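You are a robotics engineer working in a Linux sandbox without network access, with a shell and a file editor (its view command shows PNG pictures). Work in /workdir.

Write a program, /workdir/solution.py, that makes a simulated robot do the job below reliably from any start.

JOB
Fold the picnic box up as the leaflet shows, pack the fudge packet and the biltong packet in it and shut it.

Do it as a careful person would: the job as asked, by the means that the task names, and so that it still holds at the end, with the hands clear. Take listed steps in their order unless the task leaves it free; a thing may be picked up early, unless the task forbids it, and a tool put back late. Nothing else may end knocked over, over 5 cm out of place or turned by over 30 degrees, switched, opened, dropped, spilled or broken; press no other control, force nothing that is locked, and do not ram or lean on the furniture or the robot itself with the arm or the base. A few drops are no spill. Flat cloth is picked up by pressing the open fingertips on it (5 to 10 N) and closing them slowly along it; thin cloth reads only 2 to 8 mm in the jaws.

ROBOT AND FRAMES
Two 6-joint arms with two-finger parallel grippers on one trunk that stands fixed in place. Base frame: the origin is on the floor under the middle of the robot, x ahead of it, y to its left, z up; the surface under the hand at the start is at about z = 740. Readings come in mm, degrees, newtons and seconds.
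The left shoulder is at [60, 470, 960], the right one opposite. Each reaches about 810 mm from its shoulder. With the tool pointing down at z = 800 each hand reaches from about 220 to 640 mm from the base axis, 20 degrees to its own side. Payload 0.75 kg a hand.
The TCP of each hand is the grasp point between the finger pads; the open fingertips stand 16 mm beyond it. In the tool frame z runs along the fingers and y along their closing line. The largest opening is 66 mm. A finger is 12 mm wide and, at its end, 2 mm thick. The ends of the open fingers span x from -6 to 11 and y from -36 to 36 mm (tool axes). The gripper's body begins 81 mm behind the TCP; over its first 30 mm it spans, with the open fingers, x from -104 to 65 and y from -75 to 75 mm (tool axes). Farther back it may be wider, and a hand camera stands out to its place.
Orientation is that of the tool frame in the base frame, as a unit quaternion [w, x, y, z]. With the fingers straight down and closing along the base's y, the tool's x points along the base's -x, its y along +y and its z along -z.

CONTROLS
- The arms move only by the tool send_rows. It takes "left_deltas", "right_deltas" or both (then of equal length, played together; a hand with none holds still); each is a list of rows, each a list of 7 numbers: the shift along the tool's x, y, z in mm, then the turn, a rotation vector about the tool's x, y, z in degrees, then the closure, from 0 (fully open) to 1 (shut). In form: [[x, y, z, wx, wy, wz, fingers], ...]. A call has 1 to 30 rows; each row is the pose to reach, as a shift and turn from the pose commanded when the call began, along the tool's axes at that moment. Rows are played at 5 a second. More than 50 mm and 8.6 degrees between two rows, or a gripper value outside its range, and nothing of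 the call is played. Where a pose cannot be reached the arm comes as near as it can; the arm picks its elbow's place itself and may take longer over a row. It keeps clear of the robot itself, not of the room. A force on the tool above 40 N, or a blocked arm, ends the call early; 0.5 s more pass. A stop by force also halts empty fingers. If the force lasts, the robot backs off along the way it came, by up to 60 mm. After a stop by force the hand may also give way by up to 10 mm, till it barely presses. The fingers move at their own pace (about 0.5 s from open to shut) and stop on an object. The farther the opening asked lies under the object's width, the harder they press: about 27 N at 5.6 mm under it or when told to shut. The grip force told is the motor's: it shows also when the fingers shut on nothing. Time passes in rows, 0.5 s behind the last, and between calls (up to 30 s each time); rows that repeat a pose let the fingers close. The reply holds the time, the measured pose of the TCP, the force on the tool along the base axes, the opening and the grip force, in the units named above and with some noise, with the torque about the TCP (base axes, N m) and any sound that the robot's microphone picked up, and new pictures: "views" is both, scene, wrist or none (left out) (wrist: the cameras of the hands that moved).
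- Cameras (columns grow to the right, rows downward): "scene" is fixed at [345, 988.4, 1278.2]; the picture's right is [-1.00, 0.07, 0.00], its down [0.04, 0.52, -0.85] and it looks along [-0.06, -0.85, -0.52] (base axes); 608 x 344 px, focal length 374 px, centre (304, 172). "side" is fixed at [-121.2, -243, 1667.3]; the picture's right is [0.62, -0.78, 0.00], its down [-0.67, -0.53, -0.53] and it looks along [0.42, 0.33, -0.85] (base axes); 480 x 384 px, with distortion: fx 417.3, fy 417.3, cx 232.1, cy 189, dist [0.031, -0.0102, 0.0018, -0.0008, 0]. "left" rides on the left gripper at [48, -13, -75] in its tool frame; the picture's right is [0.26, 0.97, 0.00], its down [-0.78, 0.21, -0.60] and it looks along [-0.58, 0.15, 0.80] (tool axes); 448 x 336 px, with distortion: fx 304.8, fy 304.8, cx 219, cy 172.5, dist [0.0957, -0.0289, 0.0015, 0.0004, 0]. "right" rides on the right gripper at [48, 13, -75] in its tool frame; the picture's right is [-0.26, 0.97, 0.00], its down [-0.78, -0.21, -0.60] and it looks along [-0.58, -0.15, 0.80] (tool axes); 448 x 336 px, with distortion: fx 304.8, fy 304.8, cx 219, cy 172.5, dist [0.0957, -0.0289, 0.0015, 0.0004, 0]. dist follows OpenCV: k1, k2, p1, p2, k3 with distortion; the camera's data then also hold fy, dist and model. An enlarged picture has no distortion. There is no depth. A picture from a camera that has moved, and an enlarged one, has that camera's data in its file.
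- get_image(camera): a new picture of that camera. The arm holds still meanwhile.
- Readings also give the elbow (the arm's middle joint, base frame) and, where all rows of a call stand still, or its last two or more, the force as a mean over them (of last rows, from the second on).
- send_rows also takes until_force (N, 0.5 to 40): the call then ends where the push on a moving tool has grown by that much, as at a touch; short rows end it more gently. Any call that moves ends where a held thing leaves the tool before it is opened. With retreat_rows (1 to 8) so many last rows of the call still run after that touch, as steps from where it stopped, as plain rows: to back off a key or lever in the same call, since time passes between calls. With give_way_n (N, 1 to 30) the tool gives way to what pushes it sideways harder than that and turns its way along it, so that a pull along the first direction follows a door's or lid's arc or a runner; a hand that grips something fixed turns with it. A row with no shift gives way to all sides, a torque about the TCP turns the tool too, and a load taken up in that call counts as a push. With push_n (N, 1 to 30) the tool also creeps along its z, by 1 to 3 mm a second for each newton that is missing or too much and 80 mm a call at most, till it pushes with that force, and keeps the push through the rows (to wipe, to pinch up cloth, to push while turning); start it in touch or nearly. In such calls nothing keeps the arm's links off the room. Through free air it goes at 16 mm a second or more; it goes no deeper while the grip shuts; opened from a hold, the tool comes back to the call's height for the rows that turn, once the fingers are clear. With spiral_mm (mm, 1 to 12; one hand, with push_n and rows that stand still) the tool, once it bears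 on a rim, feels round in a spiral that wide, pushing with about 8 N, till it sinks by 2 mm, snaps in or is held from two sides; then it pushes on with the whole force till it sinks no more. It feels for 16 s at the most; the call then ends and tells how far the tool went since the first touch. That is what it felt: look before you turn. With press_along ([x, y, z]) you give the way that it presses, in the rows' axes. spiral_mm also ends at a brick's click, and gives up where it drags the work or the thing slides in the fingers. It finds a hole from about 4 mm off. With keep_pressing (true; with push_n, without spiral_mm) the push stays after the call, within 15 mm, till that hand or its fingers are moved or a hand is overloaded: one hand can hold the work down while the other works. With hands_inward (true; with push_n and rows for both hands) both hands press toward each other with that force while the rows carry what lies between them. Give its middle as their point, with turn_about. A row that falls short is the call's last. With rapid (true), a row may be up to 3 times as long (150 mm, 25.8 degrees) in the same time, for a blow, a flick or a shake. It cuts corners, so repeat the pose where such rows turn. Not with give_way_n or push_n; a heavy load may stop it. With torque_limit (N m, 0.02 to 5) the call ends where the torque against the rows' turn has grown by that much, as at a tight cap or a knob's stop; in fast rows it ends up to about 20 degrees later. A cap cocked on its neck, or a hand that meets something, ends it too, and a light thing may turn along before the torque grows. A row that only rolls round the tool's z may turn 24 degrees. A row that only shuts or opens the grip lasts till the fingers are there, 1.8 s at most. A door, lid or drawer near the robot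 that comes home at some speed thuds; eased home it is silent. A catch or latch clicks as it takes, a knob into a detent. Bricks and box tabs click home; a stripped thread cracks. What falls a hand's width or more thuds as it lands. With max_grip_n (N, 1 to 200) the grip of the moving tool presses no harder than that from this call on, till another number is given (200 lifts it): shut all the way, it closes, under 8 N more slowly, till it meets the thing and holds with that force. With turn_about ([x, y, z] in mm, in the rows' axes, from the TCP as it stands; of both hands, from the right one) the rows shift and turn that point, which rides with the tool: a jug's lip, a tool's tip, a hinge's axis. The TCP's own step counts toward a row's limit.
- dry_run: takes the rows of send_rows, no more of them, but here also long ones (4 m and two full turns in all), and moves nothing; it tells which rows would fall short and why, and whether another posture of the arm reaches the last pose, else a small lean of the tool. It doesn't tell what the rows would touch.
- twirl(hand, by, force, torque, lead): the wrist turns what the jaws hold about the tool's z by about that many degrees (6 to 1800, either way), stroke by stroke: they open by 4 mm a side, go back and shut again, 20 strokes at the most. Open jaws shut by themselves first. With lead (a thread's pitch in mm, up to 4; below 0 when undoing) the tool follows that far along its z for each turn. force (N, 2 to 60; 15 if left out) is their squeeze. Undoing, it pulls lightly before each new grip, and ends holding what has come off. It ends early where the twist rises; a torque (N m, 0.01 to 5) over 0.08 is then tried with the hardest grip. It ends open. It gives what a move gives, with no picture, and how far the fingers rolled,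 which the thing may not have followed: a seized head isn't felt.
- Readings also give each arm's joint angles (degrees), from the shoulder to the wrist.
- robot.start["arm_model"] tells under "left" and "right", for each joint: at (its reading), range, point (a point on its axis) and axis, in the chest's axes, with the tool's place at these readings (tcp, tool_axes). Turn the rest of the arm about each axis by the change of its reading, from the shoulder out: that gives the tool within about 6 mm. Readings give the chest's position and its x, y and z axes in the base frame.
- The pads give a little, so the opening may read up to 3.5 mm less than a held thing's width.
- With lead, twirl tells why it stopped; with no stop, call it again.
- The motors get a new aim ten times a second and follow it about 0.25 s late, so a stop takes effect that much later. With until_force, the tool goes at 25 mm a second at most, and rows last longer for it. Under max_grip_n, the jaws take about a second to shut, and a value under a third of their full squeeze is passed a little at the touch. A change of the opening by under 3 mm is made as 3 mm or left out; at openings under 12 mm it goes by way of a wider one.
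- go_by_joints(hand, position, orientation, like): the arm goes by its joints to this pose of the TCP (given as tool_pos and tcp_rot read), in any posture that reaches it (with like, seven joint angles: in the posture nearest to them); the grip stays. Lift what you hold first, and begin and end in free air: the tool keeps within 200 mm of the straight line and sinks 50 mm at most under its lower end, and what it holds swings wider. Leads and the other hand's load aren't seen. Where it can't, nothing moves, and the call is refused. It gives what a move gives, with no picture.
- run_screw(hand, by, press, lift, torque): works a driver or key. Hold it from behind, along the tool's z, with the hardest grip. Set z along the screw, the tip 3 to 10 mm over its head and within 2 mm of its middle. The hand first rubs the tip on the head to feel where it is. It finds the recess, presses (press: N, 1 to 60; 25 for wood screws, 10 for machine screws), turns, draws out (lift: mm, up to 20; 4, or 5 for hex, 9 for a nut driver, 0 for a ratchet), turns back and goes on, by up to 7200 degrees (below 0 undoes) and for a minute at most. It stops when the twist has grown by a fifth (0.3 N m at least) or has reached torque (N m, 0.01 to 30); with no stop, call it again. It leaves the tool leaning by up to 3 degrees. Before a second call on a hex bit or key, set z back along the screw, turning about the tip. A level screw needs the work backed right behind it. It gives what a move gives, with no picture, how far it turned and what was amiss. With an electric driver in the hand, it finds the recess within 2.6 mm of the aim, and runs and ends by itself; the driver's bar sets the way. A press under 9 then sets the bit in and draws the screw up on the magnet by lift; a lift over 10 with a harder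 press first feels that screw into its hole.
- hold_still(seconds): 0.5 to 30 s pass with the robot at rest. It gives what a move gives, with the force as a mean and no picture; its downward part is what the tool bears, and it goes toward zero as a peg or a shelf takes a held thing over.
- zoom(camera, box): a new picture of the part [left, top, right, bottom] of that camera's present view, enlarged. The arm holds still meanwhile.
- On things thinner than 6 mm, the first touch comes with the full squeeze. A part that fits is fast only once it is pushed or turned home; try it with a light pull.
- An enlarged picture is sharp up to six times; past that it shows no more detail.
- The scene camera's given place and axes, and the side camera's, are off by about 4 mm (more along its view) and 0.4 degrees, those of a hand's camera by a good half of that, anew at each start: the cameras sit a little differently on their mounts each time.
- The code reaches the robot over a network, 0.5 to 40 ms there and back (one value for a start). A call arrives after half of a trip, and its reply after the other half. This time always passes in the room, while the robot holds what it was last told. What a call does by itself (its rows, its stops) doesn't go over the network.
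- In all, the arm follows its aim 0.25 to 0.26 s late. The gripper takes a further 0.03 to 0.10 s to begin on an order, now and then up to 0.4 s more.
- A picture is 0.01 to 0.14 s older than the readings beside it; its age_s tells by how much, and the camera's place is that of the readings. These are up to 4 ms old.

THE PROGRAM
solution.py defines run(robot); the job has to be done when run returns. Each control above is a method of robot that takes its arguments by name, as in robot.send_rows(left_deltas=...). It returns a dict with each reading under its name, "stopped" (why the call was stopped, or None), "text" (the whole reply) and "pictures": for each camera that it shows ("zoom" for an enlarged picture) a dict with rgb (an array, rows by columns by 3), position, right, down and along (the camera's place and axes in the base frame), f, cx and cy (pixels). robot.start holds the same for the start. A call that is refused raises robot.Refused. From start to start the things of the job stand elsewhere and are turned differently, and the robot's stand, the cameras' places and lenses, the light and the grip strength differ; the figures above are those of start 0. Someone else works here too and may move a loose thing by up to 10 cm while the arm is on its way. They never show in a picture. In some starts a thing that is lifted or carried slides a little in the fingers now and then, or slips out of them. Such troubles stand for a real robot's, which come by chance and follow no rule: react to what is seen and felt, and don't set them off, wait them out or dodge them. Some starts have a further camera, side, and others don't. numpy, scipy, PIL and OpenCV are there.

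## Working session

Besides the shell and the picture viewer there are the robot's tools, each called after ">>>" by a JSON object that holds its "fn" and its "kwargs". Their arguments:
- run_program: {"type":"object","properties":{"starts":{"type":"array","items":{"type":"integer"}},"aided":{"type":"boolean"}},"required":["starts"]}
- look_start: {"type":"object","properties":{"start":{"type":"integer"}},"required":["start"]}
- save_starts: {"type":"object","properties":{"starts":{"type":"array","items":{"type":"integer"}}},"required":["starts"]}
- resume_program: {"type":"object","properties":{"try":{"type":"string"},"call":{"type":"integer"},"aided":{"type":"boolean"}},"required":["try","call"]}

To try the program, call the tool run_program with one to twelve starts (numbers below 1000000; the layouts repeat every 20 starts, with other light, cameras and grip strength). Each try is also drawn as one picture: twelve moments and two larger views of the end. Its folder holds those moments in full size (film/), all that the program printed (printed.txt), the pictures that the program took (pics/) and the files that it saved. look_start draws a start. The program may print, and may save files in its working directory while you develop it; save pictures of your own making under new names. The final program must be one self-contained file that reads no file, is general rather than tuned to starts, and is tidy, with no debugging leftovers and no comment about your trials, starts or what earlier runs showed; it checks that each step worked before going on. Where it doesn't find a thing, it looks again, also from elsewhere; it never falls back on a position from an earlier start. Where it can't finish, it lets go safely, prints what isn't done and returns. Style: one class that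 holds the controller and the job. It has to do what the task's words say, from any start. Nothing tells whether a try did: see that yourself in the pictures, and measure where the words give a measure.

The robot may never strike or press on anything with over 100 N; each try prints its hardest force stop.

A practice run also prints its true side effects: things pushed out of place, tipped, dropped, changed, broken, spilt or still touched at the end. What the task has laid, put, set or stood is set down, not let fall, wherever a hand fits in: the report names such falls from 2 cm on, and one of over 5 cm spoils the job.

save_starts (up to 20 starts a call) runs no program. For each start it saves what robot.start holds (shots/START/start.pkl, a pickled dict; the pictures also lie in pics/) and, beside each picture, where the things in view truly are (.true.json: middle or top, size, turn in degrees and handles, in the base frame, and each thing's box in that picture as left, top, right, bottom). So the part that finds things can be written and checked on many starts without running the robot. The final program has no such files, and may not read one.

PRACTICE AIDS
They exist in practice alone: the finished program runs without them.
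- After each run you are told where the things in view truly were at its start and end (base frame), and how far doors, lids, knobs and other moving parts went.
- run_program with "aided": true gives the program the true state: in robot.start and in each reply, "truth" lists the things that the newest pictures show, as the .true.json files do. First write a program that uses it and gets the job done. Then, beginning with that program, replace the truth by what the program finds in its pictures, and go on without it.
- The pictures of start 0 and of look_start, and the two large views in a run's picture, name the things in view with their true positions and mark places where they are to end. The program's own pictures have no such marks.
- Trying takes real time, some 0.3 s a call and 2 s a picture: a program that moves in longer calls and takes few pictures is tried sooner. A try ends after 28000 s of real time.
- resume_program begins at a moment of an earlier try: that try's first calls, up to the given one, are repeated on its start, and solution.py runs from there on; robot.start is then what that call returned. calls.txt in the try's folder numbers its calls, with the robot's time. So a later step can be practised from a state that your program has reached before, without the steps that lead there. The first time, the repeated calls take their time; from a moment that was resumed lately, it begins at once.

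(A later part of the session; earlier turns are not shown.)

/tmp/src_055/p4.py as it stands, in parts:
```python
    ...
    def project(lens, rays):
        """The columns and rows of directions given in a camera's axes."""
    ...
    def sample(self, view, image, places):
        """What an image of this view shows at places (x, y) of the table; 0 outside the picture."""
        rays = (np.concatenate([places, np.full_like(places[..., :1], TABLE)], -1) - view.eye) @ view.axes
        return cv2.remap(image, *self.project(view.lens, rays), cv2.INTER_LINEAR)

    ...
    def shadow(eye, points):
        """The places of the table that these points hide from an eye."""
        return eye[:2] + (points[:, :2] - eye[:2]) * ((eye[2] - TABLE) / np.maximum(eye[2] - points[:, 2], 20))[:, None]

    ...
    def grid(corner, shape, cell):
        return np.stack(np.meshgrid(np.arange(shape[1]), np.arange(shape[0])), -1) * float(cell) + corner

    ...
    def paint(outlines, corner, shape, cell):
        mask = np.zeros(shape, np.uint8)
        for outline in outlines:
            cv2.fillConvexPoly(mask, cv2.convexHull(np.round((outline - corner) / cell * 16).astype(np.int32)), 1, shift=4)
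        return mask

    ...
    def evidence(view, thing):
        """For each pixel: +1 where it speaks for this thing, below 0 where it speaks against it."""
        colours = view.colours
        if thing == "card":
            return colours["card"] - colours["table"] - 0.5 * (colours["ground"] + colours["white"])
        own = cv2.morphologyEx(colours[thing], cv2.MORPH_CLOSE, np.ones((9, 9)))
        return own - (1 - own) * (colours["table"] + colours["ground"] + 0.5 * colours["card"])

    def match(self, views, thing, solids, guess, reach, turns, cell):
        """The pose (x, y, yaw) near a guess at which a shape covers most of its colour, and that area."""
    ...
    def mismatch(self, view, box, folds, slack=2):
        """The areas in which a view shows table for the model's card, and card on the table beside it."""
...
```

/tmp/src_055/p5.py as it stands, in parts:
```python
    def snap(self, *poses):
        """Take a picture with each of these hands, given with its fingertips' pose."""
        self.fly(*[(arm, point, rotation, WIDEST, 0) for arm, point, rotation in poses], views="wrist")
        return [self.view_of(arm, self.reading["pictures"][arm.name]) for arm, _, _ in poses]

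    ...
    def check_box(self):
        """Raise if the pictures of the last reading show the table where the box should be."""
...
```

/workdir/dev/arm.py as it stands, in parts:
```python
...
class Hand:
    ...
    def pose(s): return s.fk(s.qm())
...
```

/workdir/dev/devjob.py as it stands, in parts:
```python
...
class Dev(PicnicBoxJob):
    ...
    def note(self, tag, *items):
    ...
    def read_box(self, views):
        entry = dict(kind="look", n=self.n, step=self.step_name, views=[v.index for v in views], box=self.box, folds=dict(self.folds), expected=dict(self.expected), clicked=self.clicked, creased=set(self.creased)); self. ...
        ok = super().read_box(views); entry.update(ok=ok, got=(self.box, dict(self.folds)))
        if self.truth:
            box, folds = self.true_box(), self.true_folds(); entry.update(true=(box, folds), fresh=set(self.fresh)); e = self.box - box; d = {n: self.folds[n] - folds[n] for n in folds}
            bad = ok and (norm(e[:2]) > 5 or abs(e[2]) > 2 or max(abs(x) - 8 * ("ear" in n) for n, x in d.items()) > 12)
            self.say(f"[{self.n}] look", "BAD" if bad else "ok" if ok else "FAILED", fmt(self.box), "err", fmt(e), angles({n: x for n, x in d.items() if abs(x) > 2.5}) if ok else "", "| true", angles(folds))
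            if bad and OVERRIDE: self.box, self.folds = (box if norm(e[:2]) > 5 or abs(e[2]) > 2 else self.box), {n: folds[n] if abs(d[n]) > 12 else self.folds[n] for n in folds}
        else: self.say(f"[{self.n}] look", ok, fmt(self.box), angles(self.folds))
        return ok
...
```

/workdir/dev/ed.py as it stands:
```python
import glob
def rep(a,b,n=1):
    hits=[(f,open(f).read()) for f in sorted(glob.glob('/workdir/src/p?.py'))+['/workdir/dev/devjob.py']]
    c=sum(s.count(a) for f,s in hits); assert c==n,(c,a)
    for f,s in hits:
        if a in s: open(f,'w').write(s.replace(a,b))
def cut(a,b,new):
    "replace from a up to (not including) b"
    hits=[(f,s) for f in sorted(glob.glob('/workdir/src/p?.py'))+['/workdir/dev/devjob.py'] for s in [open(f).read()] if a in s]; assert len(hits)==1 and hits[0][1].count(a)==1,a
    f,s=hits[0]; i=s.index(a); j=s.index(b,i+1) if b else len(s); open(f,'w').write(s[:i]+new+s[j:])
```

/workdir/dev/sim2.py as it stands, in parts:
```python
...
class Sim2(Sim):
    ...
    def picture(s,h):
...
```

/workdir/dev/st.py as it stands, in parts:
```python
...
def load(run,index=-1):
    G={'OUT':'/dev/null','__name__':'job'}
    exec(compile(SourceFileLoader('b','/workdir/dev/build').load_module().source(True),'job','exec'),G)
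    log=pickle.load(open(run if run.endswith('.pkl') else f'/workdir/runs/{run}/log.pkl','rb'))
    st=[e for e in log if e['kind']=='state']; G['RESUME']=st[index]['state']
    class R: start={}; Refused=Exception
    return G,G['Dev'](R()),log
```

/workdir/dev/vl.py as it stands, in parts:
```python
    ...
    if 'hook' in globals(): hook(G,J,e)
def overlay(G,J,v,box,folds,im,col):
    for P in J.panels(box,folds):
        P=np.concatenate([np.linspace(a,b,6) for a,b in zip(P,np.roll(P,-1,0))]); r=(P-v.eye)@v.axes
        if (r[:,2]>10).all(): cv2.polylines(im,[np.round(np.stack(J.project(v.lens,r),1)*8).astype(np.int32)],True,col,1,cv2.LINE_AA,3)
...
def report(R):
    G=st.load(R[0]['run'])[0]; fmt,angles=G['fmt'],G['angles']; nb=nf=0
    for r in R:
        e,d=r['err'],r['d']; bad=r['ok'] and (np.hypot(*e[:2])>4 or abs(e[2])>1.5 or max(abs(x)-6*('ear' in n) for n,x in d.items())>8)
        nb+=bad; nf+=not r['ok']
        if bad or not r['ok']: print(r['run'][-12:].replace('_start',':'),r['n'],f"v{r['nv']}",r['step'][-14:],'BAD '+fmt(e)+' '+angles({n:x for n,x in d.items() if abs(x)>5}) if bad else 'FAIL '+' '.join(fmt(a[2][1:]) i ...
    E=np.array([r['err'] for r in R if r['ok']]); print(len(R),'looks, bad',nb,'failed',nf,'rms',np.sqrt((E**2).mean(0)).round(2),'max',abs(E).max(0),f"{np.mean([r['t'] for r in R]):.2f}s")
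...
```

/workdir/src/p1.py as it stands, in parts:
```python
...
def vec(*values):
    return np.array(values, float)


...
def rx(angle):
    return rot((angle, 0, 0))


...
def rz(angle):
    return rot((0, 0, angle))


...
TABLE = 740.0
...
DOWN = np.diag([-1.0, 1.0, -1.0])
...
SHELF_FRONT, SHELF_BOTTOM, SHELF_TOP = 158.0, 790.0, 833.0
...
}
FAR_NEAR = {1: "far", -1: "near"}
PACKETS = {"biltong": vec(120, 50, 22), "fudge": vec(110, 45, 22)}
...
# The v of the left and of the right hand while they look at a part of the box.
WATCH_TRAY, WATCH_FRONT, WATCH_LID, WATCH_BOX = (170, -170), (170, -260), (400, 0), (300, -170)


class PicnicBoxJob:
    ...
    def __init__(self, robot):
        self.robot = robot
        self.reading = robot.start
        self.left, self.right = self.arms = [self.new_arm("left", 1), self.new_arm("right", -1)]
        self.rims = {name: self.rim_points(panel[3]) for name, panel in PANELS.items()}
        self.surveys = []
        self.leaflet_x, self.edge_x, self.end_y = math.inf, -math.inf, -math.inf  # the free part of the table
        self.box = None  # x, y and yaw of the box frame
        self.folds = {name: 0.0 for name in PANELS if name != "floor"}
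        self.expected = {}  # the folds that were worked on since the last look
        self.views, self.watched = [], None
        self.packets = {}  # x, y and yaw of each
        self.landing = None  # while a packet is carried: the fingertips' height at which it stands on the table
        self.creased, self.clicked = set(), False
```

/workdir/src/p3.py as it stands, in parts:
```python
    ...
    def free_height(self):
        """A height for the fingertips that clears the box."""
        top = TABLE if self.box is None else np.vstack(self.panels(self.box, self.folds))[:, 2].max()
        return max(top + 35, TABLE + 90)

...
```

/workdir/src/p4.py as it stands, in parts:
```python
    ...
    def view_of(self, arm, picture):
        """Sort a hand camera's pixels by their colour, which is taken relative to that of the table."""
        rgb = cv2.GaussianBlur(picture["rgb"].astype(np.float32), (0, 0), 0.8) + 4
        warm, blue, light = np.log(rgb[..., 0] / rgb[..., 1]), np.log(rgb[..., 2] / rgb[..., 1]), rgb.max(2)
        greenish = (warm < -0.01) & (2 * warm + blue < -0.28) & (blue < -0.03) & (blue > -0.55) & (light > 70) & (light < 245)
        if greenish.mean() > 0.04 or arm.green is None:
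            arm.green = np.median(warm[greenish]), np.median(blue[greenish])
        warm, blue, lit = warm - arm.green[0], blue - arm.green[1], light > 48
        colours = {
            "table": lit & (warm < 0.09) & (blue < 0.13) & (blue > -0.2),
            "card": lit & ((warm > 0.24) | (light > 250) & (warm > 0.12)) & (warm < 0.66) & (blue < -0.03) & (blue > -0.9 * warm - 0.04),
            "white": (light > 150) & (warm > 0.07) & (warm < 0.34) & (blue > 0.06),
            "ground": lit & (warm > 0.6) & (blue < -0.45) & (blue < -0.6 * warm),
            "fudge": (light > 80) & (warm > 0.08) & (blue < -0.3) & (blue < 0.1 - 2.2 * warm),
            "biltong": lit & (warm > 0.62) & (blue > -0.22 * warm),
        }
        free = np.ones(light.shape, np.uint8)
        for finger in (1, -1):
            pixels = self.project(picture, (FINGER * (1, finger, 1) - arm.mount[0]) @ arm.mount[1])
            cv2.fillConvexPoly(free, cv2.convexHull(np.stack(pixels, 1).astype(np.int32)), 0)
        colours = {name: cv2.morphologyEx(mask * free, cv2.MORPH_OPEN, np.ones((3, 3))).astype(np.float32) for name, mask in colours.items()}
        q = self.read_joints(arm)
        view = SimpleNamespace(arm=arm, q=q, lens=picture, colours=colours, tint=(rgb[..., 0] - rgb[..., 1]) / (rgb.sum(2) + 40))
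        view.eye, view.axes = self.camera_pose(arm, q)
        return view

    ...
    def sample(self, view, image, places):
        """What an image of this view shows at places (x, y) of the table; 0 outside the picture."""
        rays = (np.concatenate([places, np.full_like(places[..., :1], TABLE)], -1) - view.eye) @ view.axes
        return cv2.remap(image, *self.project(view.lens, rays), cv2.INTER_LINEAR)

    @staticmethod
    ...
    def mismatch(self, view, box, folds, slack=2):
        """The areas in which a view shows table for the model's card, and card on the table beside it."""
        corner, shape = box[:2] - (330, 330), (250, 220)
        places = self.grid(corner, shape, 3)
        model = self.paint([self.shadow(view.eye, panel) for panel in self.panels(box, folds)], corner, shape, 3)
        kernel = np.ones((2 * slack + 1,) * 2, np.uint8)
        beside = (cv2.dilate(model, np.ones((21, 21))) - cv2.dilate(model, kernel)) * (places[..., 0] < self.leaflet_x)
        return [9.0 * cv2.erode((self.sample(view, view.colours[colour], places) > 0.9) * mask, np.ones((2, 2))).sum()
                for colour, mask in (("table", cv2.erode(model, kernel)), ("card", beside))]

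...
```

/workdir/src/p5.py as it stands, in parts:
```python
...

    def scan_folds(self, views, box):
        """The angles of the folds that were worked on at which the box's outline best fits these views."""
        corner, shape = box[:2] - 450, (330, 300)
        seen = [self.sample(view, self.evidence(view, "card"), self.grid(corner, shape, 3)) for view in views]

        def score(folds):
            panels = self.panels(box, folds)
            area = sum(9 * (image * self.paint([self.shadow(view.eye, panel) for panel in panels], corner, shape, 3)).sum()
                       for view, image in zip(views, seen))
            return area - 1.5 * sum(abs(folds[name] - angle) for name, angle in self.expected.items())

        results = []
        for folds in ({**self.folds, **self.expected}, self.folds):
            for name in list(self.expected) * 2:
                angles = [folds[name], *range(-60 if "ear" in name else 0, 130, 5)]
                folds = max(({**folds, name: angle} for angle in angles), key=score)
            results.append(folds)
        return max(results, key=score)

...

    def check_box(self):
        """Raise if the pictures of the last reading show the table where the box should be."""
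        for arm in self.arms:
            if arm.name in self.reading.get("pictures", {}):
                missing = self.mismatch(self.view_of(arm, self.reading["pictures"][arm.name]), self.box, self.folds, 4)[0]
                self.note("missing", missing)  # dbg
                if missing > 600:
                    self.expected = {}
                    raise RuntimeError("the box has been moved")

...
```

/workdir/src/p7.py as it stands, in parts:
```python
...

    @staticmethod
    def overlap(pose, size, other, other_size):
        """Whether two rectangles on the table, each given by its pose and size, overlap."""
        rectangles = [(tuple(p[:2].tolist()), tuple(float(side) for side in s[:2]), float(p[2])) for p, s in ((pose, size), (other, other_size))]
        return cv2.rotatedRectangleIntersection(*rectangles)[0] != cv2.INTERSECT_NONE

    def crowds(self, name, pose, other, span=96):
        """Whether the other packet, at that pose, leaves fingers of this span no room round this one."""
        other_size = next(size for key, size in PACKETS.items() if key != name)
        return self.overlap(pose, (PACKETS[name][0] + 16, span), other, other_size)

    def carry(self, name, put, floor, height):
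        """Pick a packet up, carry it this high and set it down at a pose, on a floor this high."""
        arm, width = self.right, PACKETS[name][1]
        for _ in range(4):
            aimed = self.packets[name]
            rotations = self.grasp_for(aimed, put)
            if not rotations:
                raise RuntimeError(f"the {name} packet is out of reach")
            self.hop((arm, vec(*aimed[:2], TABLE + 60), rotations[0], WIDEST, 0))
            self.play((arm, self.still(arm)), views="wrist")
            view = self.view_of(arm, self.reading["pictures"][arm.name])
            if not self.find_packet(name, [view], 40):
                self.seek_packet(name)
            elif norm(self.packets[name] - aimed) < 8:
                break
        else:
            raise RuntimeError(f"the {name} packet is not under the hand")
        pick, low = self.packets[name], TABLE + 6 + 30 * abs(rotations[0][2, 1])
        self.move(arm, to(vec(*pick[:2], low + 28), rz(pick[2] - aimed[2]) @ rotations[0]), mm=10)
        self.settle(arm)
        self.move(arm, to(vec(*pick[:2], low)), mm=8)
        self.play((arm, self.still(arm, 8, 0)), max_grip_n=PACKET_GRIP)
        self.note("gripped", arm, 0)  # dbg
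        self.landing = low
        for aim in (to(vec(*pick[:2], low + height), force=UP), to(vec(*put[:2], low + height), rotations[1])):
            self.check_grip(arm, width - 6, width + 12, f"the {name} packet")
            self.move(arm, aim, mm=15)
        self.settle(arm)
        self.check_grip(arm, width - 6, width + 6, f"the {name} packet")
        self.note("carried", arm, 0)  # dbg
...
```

View /workdir/dev/m.png

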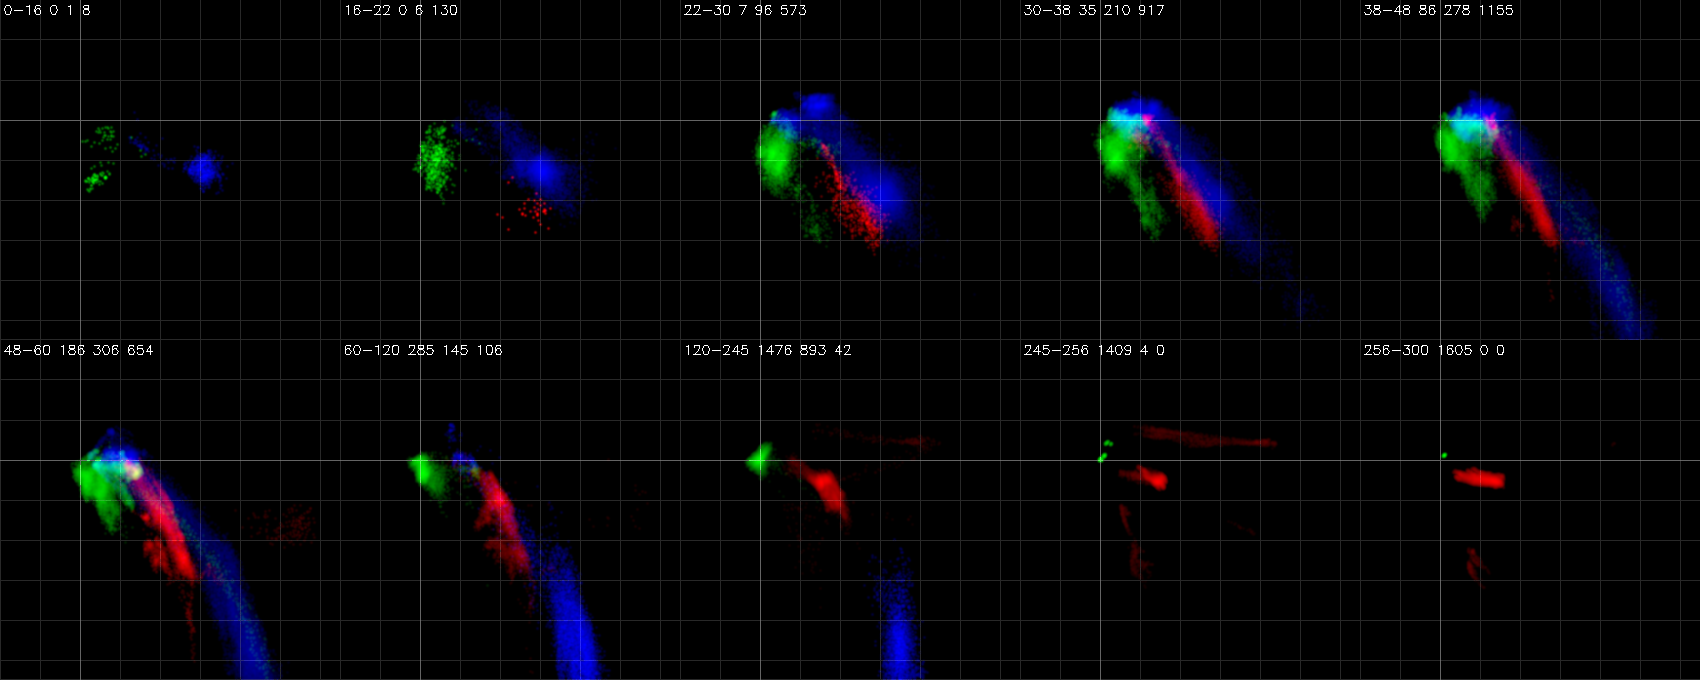

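```bash
cd /workdir; cat > /tmp/e2.py <<'EOF'
import sys; sys.path.insert(0,'/workdir/dev')
from ed import *
cut('''        rgb = cv2.GaussianBlur(picture["rgb"].astype(np.float32), (0, 0), 0.8) + 4
''','''        free = np.ones(light.shape''','''        sharp, smooth = (cv2.GaussianBlur(picture["rgb"].astype(np.float32), (0, 0), blur) + 4 for blur in (0.8, 1.6))
        rgb = np.where(smooth.max(2, keepdims=True) < 60, smooth, sharp)
        warm, blue, light = np.log(rgb[..., 0] / rgb[..., 1]), np.log(rgb[..., 2] / rgb[..., 1]), rgb.max(2)
        greenish = (warm < -0.01) & (2 * warm + blue < -0.28) & (blue < -0.03) & (blue > -0.55) & (light > 70) & (light < 245)
        if greenish.mean() > 0.04 or arm.green is None:
            arm.green = np.median(warm[greenish]), np.median(blue[greenish])
        warm, blue, lit = warm - arm.green[0], blue - arm.green[1], light > 48
        hue, glaring = warm + 0.5 * blue, rgb[..., 0] > 250
        colours = {
            "table": np.where(light > 70, (warm < 0.09) & (blue < 0.13) & (blue > -0.2) & ~glaring,
                              (light > 18) & (hue < 0.06) & (blue < 0.02) & (blue > -0.5)),
            "card": np.where(glaring, (warm > 0.06) & (warm < 0.66) & (blue < -0.03) & (blue > -0.22),
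                             (light > 28) & (warm > 0.24) & (hue > 0.14) & (hue < np.where(lit, 0.45, 0.36)) & (blue > -0.62)
                             & (warm < 0.66) & (blue < np.where(light > 90, -0.03, -0.12))),
            "white": (light > 150) & (warm > 0.07) & (warm < 0.34) & (blue > 0.06),
            "ground": lit & (warm > 0.6) & (blue < -0.45) & (blue < -0.6 * warm),
            "fudge": (light > 80) & (warm > 0.08) & (blue < -0.3) & (blue < 0.1 - 2.2 * warm),
            "biltong": lit & (warm > 0.62) & (blue > -0.22 * warm),
        }
''')
rep('tint=(rgb[..., 0] - rgb[..., 1]) / (rgb.sum(2) + 40))','tint=(sharp[..., 0] - sharp[..., 1]) / (sharp.sum(2) + 40))')
rep('''        """What an image of this view shows at places (x, y) of the table; 0 outside the picture."""
''','''        """What an image of this view shows at places (x, y) of the table; 0 outside the picture and behind the shelf."""
''')
rep('''        return cv2.remap(image, *self.project(view.lens, rays), cv2.INTER_LINEAR)
''','''        hidden = self.shadow(view.eye, vec((SHELF_FRONT + 3, 0, SHELF_BOTTOM), (SHELF_FRONT + 3, 0, SHELF_TOP)))[:, 0].max()
        return cv2.remap(image, *self.project(view.lens, rays), cv2.INTER_LINEAR) * (places[..., 0] > hidden)
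''')
rep('''        beside = (cv2.dilate(model, np.ones((21, 21))) - cv2.dilate(model, kernel)) * (places[..., 0] < self.leaflet_x)
''','''        on_table = (self.edge_x + 6 < places[..., 0]) & (places[..., 0] < self.leaflet_x) & (places[..., 1] > self.end_y + 6)
        beside = (cv2.dilate(model, np.ones((21, 21))) - cv2.dilate(model, kernel)) * on_table
''')
EOF
python3 /tmp/e2.py; time dev/vl.py eval '055*'
```

```text
055:1 198 v2  the near side BAD [-1.0 0.6 0.4] ns:-7 nbe:-13 nfe:-20
055:12 100 v2  the near side BAD [-0.3 -1.0 0.0] nbe:9 nfe:-20
055:12 364 v2 l and the flap BAD [-0.1 -1.8 -0.2] ffe:9 nfe:10 fl:-40
055:12 516 v2 shut the lid BAD [-0.1 -0.5 -0.0] ffe:9 nfe:10 l:-6 fl:8
055:12 546 v2 shut the lid BAD [-0.8 -1.0 0.4] ffe:9 nfe:10 bw:22
055:13 120 v2  the near side BAD [-0.5 0.3 0.2] ns:52 fbe:5 nfe:-10
055:13 387 v2  over the ears BAD [-1.1 -0.1 -0.1] ffe:9 nfe:10 fw:12
055:13 419 v2 l and the flap BAD [-0.9 -1.6 0.0] ffe:9 nfe:10 bw:7 fl:-55
055:13 624 v2 shut the lid BAD [-1.2 0.7 0.7] ffe:9 nfe:10 bw:21
055:15 159 v2  the near side BAD [-0.2 0.1 0.2] ns:-5 nbe:-28 nfe:-17
055:15 386 v2  over the ears BAD [-1.4 -1.7 -0.4] ffe:9 nfe:12 fw:10
055:15 591 v2 shut the lid BAD [-0.2 0.3 0.2] ffe:9 nfe:12 bw:21
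055:17 115 v2  the near side BAD [-0.4 -0.7 -0.5] ns:42 nbe:-9
055:17 151 v2  the near side BAD [-0.3 -0.8 -0.5] ns:-8 nbe:9 nfe:-16
055:17 347 v2  over the ears FAIL (37 0.0 [0.9 1.8 0.4]) (36 0.0 [1.0 1.7 0.4]) (36 0.0 [0.9 1.8 0.4])
055:17 362 v2  over the ears FAIL (40 0.0 [0.9 1.3 0.4]) (40 0.0 [0.9 1.3 0.4]) (39 0.0 [0.9 1.3 0.4])
055:17 380 v2  over the ears FAIL (59 0.0 [0.9 1.6 0.3]) (57 0.0 [0.8 1.7 0.3]) (55 0.0 [0.8 1.7 0.3])
055:17 622 v2 shut the lid BAD [1.5 -0.9 -0.6] ns:-5 ffe:9 nfe:9 fl:-19
055:19 152 v2  the near side BAD [-0.6 -0.6 -0.0] nfe:-15
055:19 400 v4  over the ears BAD [-0.3 -0.3 0.2] fbe:5 ffe:9 nfe:9 fw:36
055:19 430 v2 l and the flap BAD [0.5 -0.9 0.0] ffe:9 nfe:9 bw:10 l:-8 fl:-54
055:19 632 v2 shut the lid BAD [-2.2 0.1 0.1] ffe:9 nfe:9 bw:25 l:9
055:2 140 v2  the near side BAD [-0.5 0.6 0.5] fbe:6 nfe:-22
055:2 209 v2  the near side BAD [-0.6 0.6 0.1] ns:-6 nbe:-32 nfe:-14
055:2 515 v2 l and the flap BAD [-0.9 -2.0 0.5] fbe:6 nbe:7 ffe:8 nfe:11 bw:11 l:-9 fl:-54
055:2 698 v2 shut the lid BAD [0.7 2.0 0.4] fbe:7 nbe:8 ffe:8 nfe:11 bw:11
055:5 216 v2  the near side BAD [-0.2 -0.5 -0.1] nbe:-18 nfe:-23
055:5 510 v2  over the ears BAD [0.3 -1.3 -0.4] nbe:9 ffe:9 nfe:11 fw:8
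055:5 540 v2 l and the flap BAD [1.2 0.3 -0.3] nbe:9 ffe:9 nfe:11 bw:7 fl:-54
055:5 758 v2 shut the lid BAD [-1.0 -0.3 -0.1] nbe:9 ffe:9 nfe:11 bw:21
055:7 146 v2  the near side BAD [0.3 1.3 0.1] ns:51 nfe:-10
055:7 611 v2 shut the lid BAD [0.0 1.9 0.3] bw:20
055:8 455 v2  over the ears BAD [0.9 -0.9 -0.3] nbe:7 ffe:9 nfe:11 fw:11
055:8 667 v2 shut the lid BAD [-0.8 0.1 0.5] fbe:7 bw:21
411 looks, bad 31 failed 3 rms [0.8 0.9 0.3] max [3.1 3.1 1.2] 0.31s
real	1m24.516s
user	2m31.196s
sys	0m0.483s
```

```bash
cd /workdir; grep -n "self.views" src/*.py | cut -c1-120; cat > /tmp/e3.py <<'EOF'
import sys; sys.path.insert(0,'/workdir/dev')
from ed import *
cut('''    def scan_folds(''','''    def check_box(''','''    @staticmethod
    def fold_range(name):
        return (-60, 105) if "ear" in name else (0, 125) if "wing" in name or name == "flap" else (0, 100) if name in SPRINGY else (0, 92)

    def scan_folds(self, views, box):
        """The angles of the folds that were worked on at which the box's outline best fits these views."""
        corner, shape = box[:2] - (270, 330), (270, 180)
        seen = [self.sample(view, self.evidence(view, "card"), self.grid(corner, shape, 3)) for view in views]
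        seen = [cv2.erode(np.maximum(image, 0), None) - cv2.erode(np.maximum(-image, 0), None) for image in seen]

        def score(folds):
            panels = self.panels(box, folds)
            area = sum(9 * (image * self.paint([self.shadow(view.eye, panel) for panel in panels], corner, shape, 3)).sum()
                       for view, image in zip(views, seen))
            surprises = np.abs([folds[name] - angle for name, angle in self.expected.items()])
            return area - (surprises + np.minimum(6 * surprises, 150)).sum()

        results = []
        for share in (1, 0.5, 0):
            folds = {name: angle + share * (self.expected.get(name, angle) - angle) for name, angle in self.folds.items()}
            for name in list(self.expected) * 2:
                angles = [folds[name], self.expected[name], *range(*self.fold_range(name), 5)]
                folds = max(({**folds, name: angle} for angle in angles), key=score)
            results.append(folds)
        return max(results, key=score)

    def read_box(self, views):
        """Bring the box's pose and folds up to date from these views. Tells whether they show it well enough."""
        box, folds = self.box, {**self.folds, **self.expected}
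        for reach in (0, 24, 180):
            if reach:
                box = self.match(views, "card", lambda pose: self.panels(pose, folds), self.box, reach, np.arange(-8, 9) * (1 + reach / 90), 4)[0]
            folds = self.scan_folds(views, box)
            spread = [0.01] * 6 + [6, 6, 2] + [5 if name in self.expected else 2 if abs(angle) > 2 else 0.5 for name, angle in folds.items()]
            fit = self.fit(views, box, folds, spread, (14, 8, 5, 3))
            self.note("fit", reach, fit and (fit.box, fit.agreeing, fit.wrong, fit.unsure[6:9]))  # dbg
            if fit and fit.wrong < 250 and fit.agreeing > 40:
                self.box = fit.box
                if (fit.unsure[6:9] < (1.5, 1.5, 0.7)).all():
                    self.folds, self.expected = {name: np.clip(angle, *self.fold_range(name)) for name, angle in fit.folds.items()}, {}
                    return True
        return False

    def look(self, watch):
        """Look at the box with both hands from two places; where it is not seen well, from others, and with all folds in doubt."""
        views = []
        for attempt, (u, v, z, lean) in enumerate(STANCES * (self.watched != watch)):
            views = views[-2:] + self.snap(*[
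                (arm, vec(np.clip(self.box[0] + u * arm.side, 260, 440), self.box[1] + place + v * arm.side, TABLE + z),
                 rx(-arm.side * lean) @ rz(90 * arm.side) @ DOWN) for arm, place in zip(self.arms, watch)])
            if attempt > 2:
                self.expected = {**self.folds, **self.expected}
            if attempt and self.read_box(views):
                self.watched = watch
                break
        if self.watched != watch:
            raise RuntimeError("the box cannot be made out")

''')
rep('''        self.views, self.watched = [], None
''','''        self.watched = None  # from where the box was last seen, as long as no hand has moved since
''')
rep('''WATCH_TRAY, WATCH_FRONT, WATCH_LID, WATCH_BOX = (170, -170), (170, -260), (400, 0), (300, -170)
''','''WATCH_TRAY, WATCH_FRONT, WATCH_LID, WATCH_BOX, WATCH_SHUT = (170, -170), (170, -240), (400, 0), (300, -170), (120, -170)
# The places that they look from in turn: how far aside, how much farther apart, how high and how much leaning.
STANCES = [(70, 0, 300, 42), (0, 0, 200, 50), (-70, -20, 290, 40), (0, 40, 320, 42), (50, -20, 240, 50)]
''')
rep('''FAR_NEAR = {''','''SPRINGY = "far side", "near side", "inner wall"  # the walls that can lean inward
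LOCKED = {"far side": 90, "near side": 90, "far front ear": 90, "near front ear": 90, "front wall": 90, "wall top": 81, "inner wall": 99}
FAR_NEAR = {''')
rep('''        top = TABLE if self.box is None else np.vstack(self.panels(self.box, self.folds))[:, 2].max()
''','''        top = TABLE if self.box is None else np.vstack(self.panels(self.box, self.folds))[:, 2].max()
''')
EOF
python3 /tmp/e3.py; cat >> dev/vl.py <<'EOF'
EOF
python3 - <<'EOF'
s=open('/workdir/dev/vl.py').read()
s=s.replace("def overlay(","""def hook(G,J,e):
    if not e.get('new'):
        if J.clicked: J.folds.update(G['LOCKED']); J.expected={k:v for k,v in J.expected.items() if k not in G['LOCKED']}
        if 'true' in e and 'near side' in J.expected and 'side' in e['step'] and e['true'][1]['near side']<50: J.expected={'near side':15}
def overlay(""")
open('/workdir/dev/vl.py','w').write(s)
EOF
sed -i 's/entry = dict(kind="look", n=self.n,/entry = dict(kind="look", new=True, n=self.n,/' dev/devjob.py;  time dev/vl.py eval '055*'
```

```text
src/p1.py:151:        self.views, self.watched = [], None
src/p5.py:128:        self.views = []
src/p5.py:131:            self.views += self.snap(*[(arm, vec(x, self.box[1] + place + v * arm.side, TABLE + z), rx(-arm
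src/p5.py:133:            if self.read_box(self.views):
055:12 364 v2 l and the flap BAD [0.2 -2.4 -0.1] fl:-31
055:12 516 v2 shut the lid BAD [-0.1 -0.6 -0.0] l:-6 fl:8
055:12 546 v2 shut the lid BAD [-0.5 -1.5 0.3] fl:-17
055:13 120 v2  the near side BAD [-0.5 0.4 0.2] ns:52 fbe:5
055:13 419 v2 l and the flap BAD [-1.0 -1.7 0.0] fl:-47
055:17 115 v2  the near side BAD [-0.5 -0.7 -0.6] ns:42
055:17 347 v2  over the ears FAIL (36 0.0 [1.0 1.8 0.4]) (34 0.0 [1.0 1.8 0.4]) (35 0.0 [1.0 1.8 0.4])
055:17 380 v2  over the ears FAIL (59 0.0 [0.9 1.6 0.3]) (58 0.0 [0.8 1.5 0.3]) (57 0.0 [0.8 1.5 0.3])
055:5 540 v2 l and the flap FAIL (154 486.0 [0.5 0.6 0.1]) (154 486.0 [0.5 0.6 0.1]) (154 499.5 [0.5 0.6 0.1])
055:7 430 v2 l and the flap BAD [-0.1 1.1 -0.0] fl:-29
411 looks, bad 7 failed 3 rms [0.7 0.9 0.3] max [2.9 3.6 1.2] 0.37s
real	1m37.202s
user	2m59.828s
sys	0m0.471s
```

```bash
cd /workdir; dev/vl.py show 055_start13:120,419 055_start5:540 | cut -c1-300
```

```text
fit 0 ([390.3 83.7 4.2] 140 0.0 [0.3 0.3 0.1])
055_start13 120 True ns:91 nfe:-40 nbe:-40 | got [390.3  83.7   4.2] fs:77 ns:52 fbe:4 ffe:-3 | true [390.9  83.3   4. ] fs:78
fit 0 ([341.3 39.2 -1.0] 147 4.5 [0.5 0.7 0.1])
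055_start13 419 True bw:11 l:10 fl:65 | got [341.3  39.2  -1. ] fs:90 ns:91 fbe:98 nbe:100 ffe:90 nfe:90 fw:91 wt:81 iw:99 bw:14 l:11 fl:18 | true [342.2  40.9  -1. ] fs:91 ns:91 fbe:101 nbe:101 ffe:90 nfe:90 fw:90 wt:80 iw:99 bw:13 l:10 fl:65
fit 0 ([328.9 42.4 1.0] 154 486.0 [0.5 0.6 0.1])
fit 24 ([328.9 42.4 1.0] 154 486.0 [0.5 0.6 0.1])
fit 180 ([328.8 42.3 1.0] 154 499.5 [0.5 0.6 0.1])
055_start5 540 False bw:11 l:10 fl:65 | got [329.8  45.6   0.7] fs:90 ns:90 fbe:98 nbe:101 ffe:90 nfe:90 fw:90 wt:81 iw:99 | true [327.7  44.5   1.1] fs:90 ns:90 fbe:101 nbe:92 ffe:90 nfe:90 fw:90 wt:80 iw:99 bw:14 l:10 fl:66
```

View /workdir/dev/m.png

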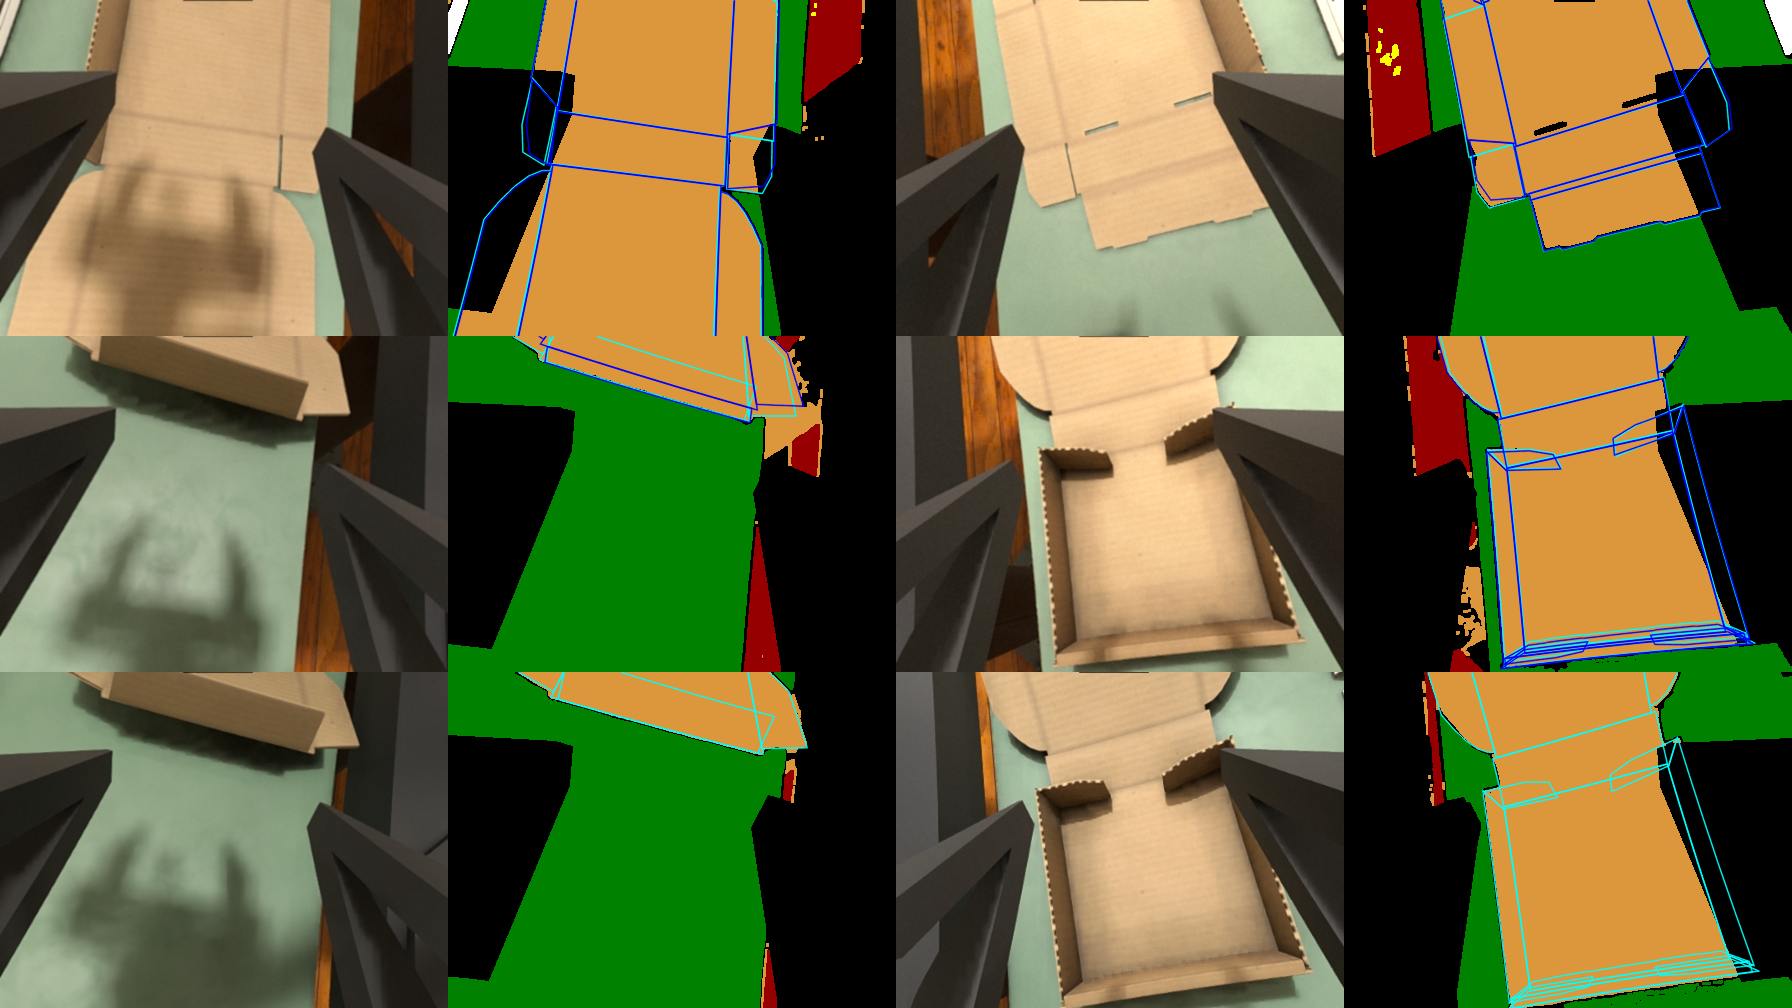

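```bash
cd /workdir; cat > /tmp/e4.py <<'EOF'
import sys; sys.path.insert(0,'/workdir/dev')
from ed import *
cut('''    def scan_folds(''','''    def look(''','''    def surprise(self, folds):
        """How far these folds are from what was expected, counted as an area of misfit."""
        changes = np.abs([folds[name] - angle for name, angle in self.expected.items()])
        return (changes + np.minimum(5 * changes, 120)).sum()

    def scan_folds(self, views, box):
        """Guesses at the folds that were worked on: as expected, and where the box's outline best fits these views."""
        yield {**self.folds, **self.expected}
        corner, shape = box[:2] - (270, 330), (270, 180)
        places = self.grid(corner, shape, 3)
        seen = [self.sample(view, self.evidence(view, "card"), places) for view in views]
        seen = [cv2.erode(np.maximum(image, 0), None) * self.on_table(places) - cv2.erode(np.maximum(-image, 0), None) for image in seen]

        def score(folds):
            panels = self.panels(box, folds)
            return sum(9 * (image * self.paint([self.shadow(view.eye, panel) for panel in panels], corner, shape, 3)).sum()
                       for view, image in zip(views, seen)) - self.surprise(folds)

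        for share in (1, 0.5, 0) if self.expected else ():
            folds = {name: angle + share * (self.expected.get(name, angle) - angle) for name, angle in self.folds.items()}
            for name in list(self.expected) * 2:
                folds = max(({**folds, name: angle} for angle in (folds[name], *range(*self.fold_range(name), 5))), key=score)
            yield folds

    def fit_box(self, views, box):
        """The best fit of the box's pose and folds, begun at this pose."""
        fits = []
        for folds in self.scan_folds(views, box):
            spread = [0.01] * 6 + [6, 6, 2] + [5 if name in self.expected else 2 if abs(angle) > 2 else 0.5 for name, angle in folds.items()]
            fit = self.fit(views, box, folds, spread, (14, 8, 5, 3))
            if fit:
                fit.cost = sum(sum(self.mismatch(view, fit.box, fit.folds, 1)) for view in views) + self.surprise(fit.folds)
                self.note("fit", fit.box, fit.agreeing, fit.wrong, fit.cost, fit.unsure[6:9], [fit.folds[n] for n in self.expected])  # dbg
                fits.append(fit)
                if fit.cost < 100:
                    break
        return min(fits, key=lambda fit: fit.cost, default=None)

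    def read_box(self, views):
        """Bring the box's pose and folds up to date from these views. Tells whether they show it well enough."""
        box, folds = self.box, {**self.folds, **self.expected}
        for reach in (0, 24, 180):
            if reach:
                box = self.match(views, "card", lambda pose: self.panels(pose, folds), self.box, reach, np.arange(-8, 9) * (1 + reach / 90), 4)[0]
            fit = self.fit_box(views, box)
            if fit and fit.wrong < 200 and fit.agreeing > 40:
                self.box = fit.box
                if (fit.unsure[6:9] > (1.5, 1.5, 0.7)).any():
                    return False
                self.folds, self.expected = {name: np.clip(angle, *self.fold_range(name)) for name, angle in fit.folds.items()}, {}
                return True
        return False

''')
rep('''        on_table = (self.edge_x + 6 < places[..., 0]) & (places[..., 0] < self.leaflet_x) & (places[..., 1] > self.end_y + 6)
        beside = (cv2.dilate(model, np.ones((21, 21))) - cv2.dilate(model, kernel)) * on_table
''','''        beside = (cv2.dilate(model, np.ones((21, 21))) - cv2.dilate(model, kernel)) * self.on_table(places)
''')
rep('''    @staticmethod
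    def shadow(''','''    def on_table(self, places):
        return (self.edge_x + 6 < places[..., 0]) & (places[..., 0] < self.leaflet_x) & (places[..., 1] > self.end_y + 6)

    @staticmethod
    def shadow(''')
EOF
python3 /tmp/e4.py; sed -i "s/' '.join(fmt(a\[2\]\[1:\]) if a\[2\] else 'none' for a in r\['notes'\] if a\[0\]=='fit')\[:100\]/' '.join(fmt(a[2:]) for a in r['notes'] if a[0]=='fit')[:130]/" dev/vl.py; time dev/vl.py eval '055*'; python3 - <<'EOF'
import pickle,numpy as np
R=pickle.load(open('/tmp/vl.pkl','rb'))
c=np.array([min([a[4] for a in r['notes'] if a[0]=='fit']+[9999]) for r in R]); w=np.array([min([a[3] for a in r['notes'] if a[0]=='fit']+[9999]) for r in R])
print(np.percentile(c,[50,75,90,97,100]),np.percentile(w,[50,75,90,97,100]))
for n in R[0]['d']:
    d=np.array([r['d'][n] for r in R if r['ok'] and abs(r['true'][n])>3]); print(n,np.percentile(d,[0,5,50,95,100]).round(0))
EOF
```

```text
055:12 516 v2 shut the lid BAD [-0.1 -0.6 -0.0] l:-6 fl:8
055:17 347 v2  over the ears FAIL (36 0.0 17.0 [1.0 1.8 0.4] (7.8)) (34 0.0 10.3 [1.0 1.8 0.4] (6.7)) (35 0.0 12.1 [1.0 1.8 0.4] (7.0))
055:17 380 v2  over the ears FAIL (59 0.0 24.5 [0.9 1.6 0.3] (28.7 0.7 -0.5))
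411 looks, bad 1 failed 2 rms [0.7 0.9 0.3] max [3.2 3.7 1.2] 0.15s
[  0.          27.71578686  80.40902737  99.22755803 351.55921648] [0.  0.  0.  0.  4.5]
far side [-5. -2. -1.  0.  2.]
near side [-11.  -2.  -1.   0.   1.]
far back ear [-4. -3. -3.  6.  7.]
near back ear [-5. -3. -0.  9.  9.]
far front ear [-8. -3.  0.  6.  6.]
near front ear [-3. -2.  0.  7.  8.]
front wall [-3. -2.  1.  2.  3.]
wall top [-1. -0.  1.  1.  2.]
inner wall [-1. -0.  0.  1.  2.]
back wall [-3. -2.  1.  5.  6.]
lid [-8. -6. -1.  2.  5.]
far wing [-4. -3. -1.  1.  3.]
near wing [-4. -2. -1.  0.  1.]
flap [-1. -0.  1.  5.  8.]
real	0m48.794s
user	1m28.852s
sys	0m0.658s
```

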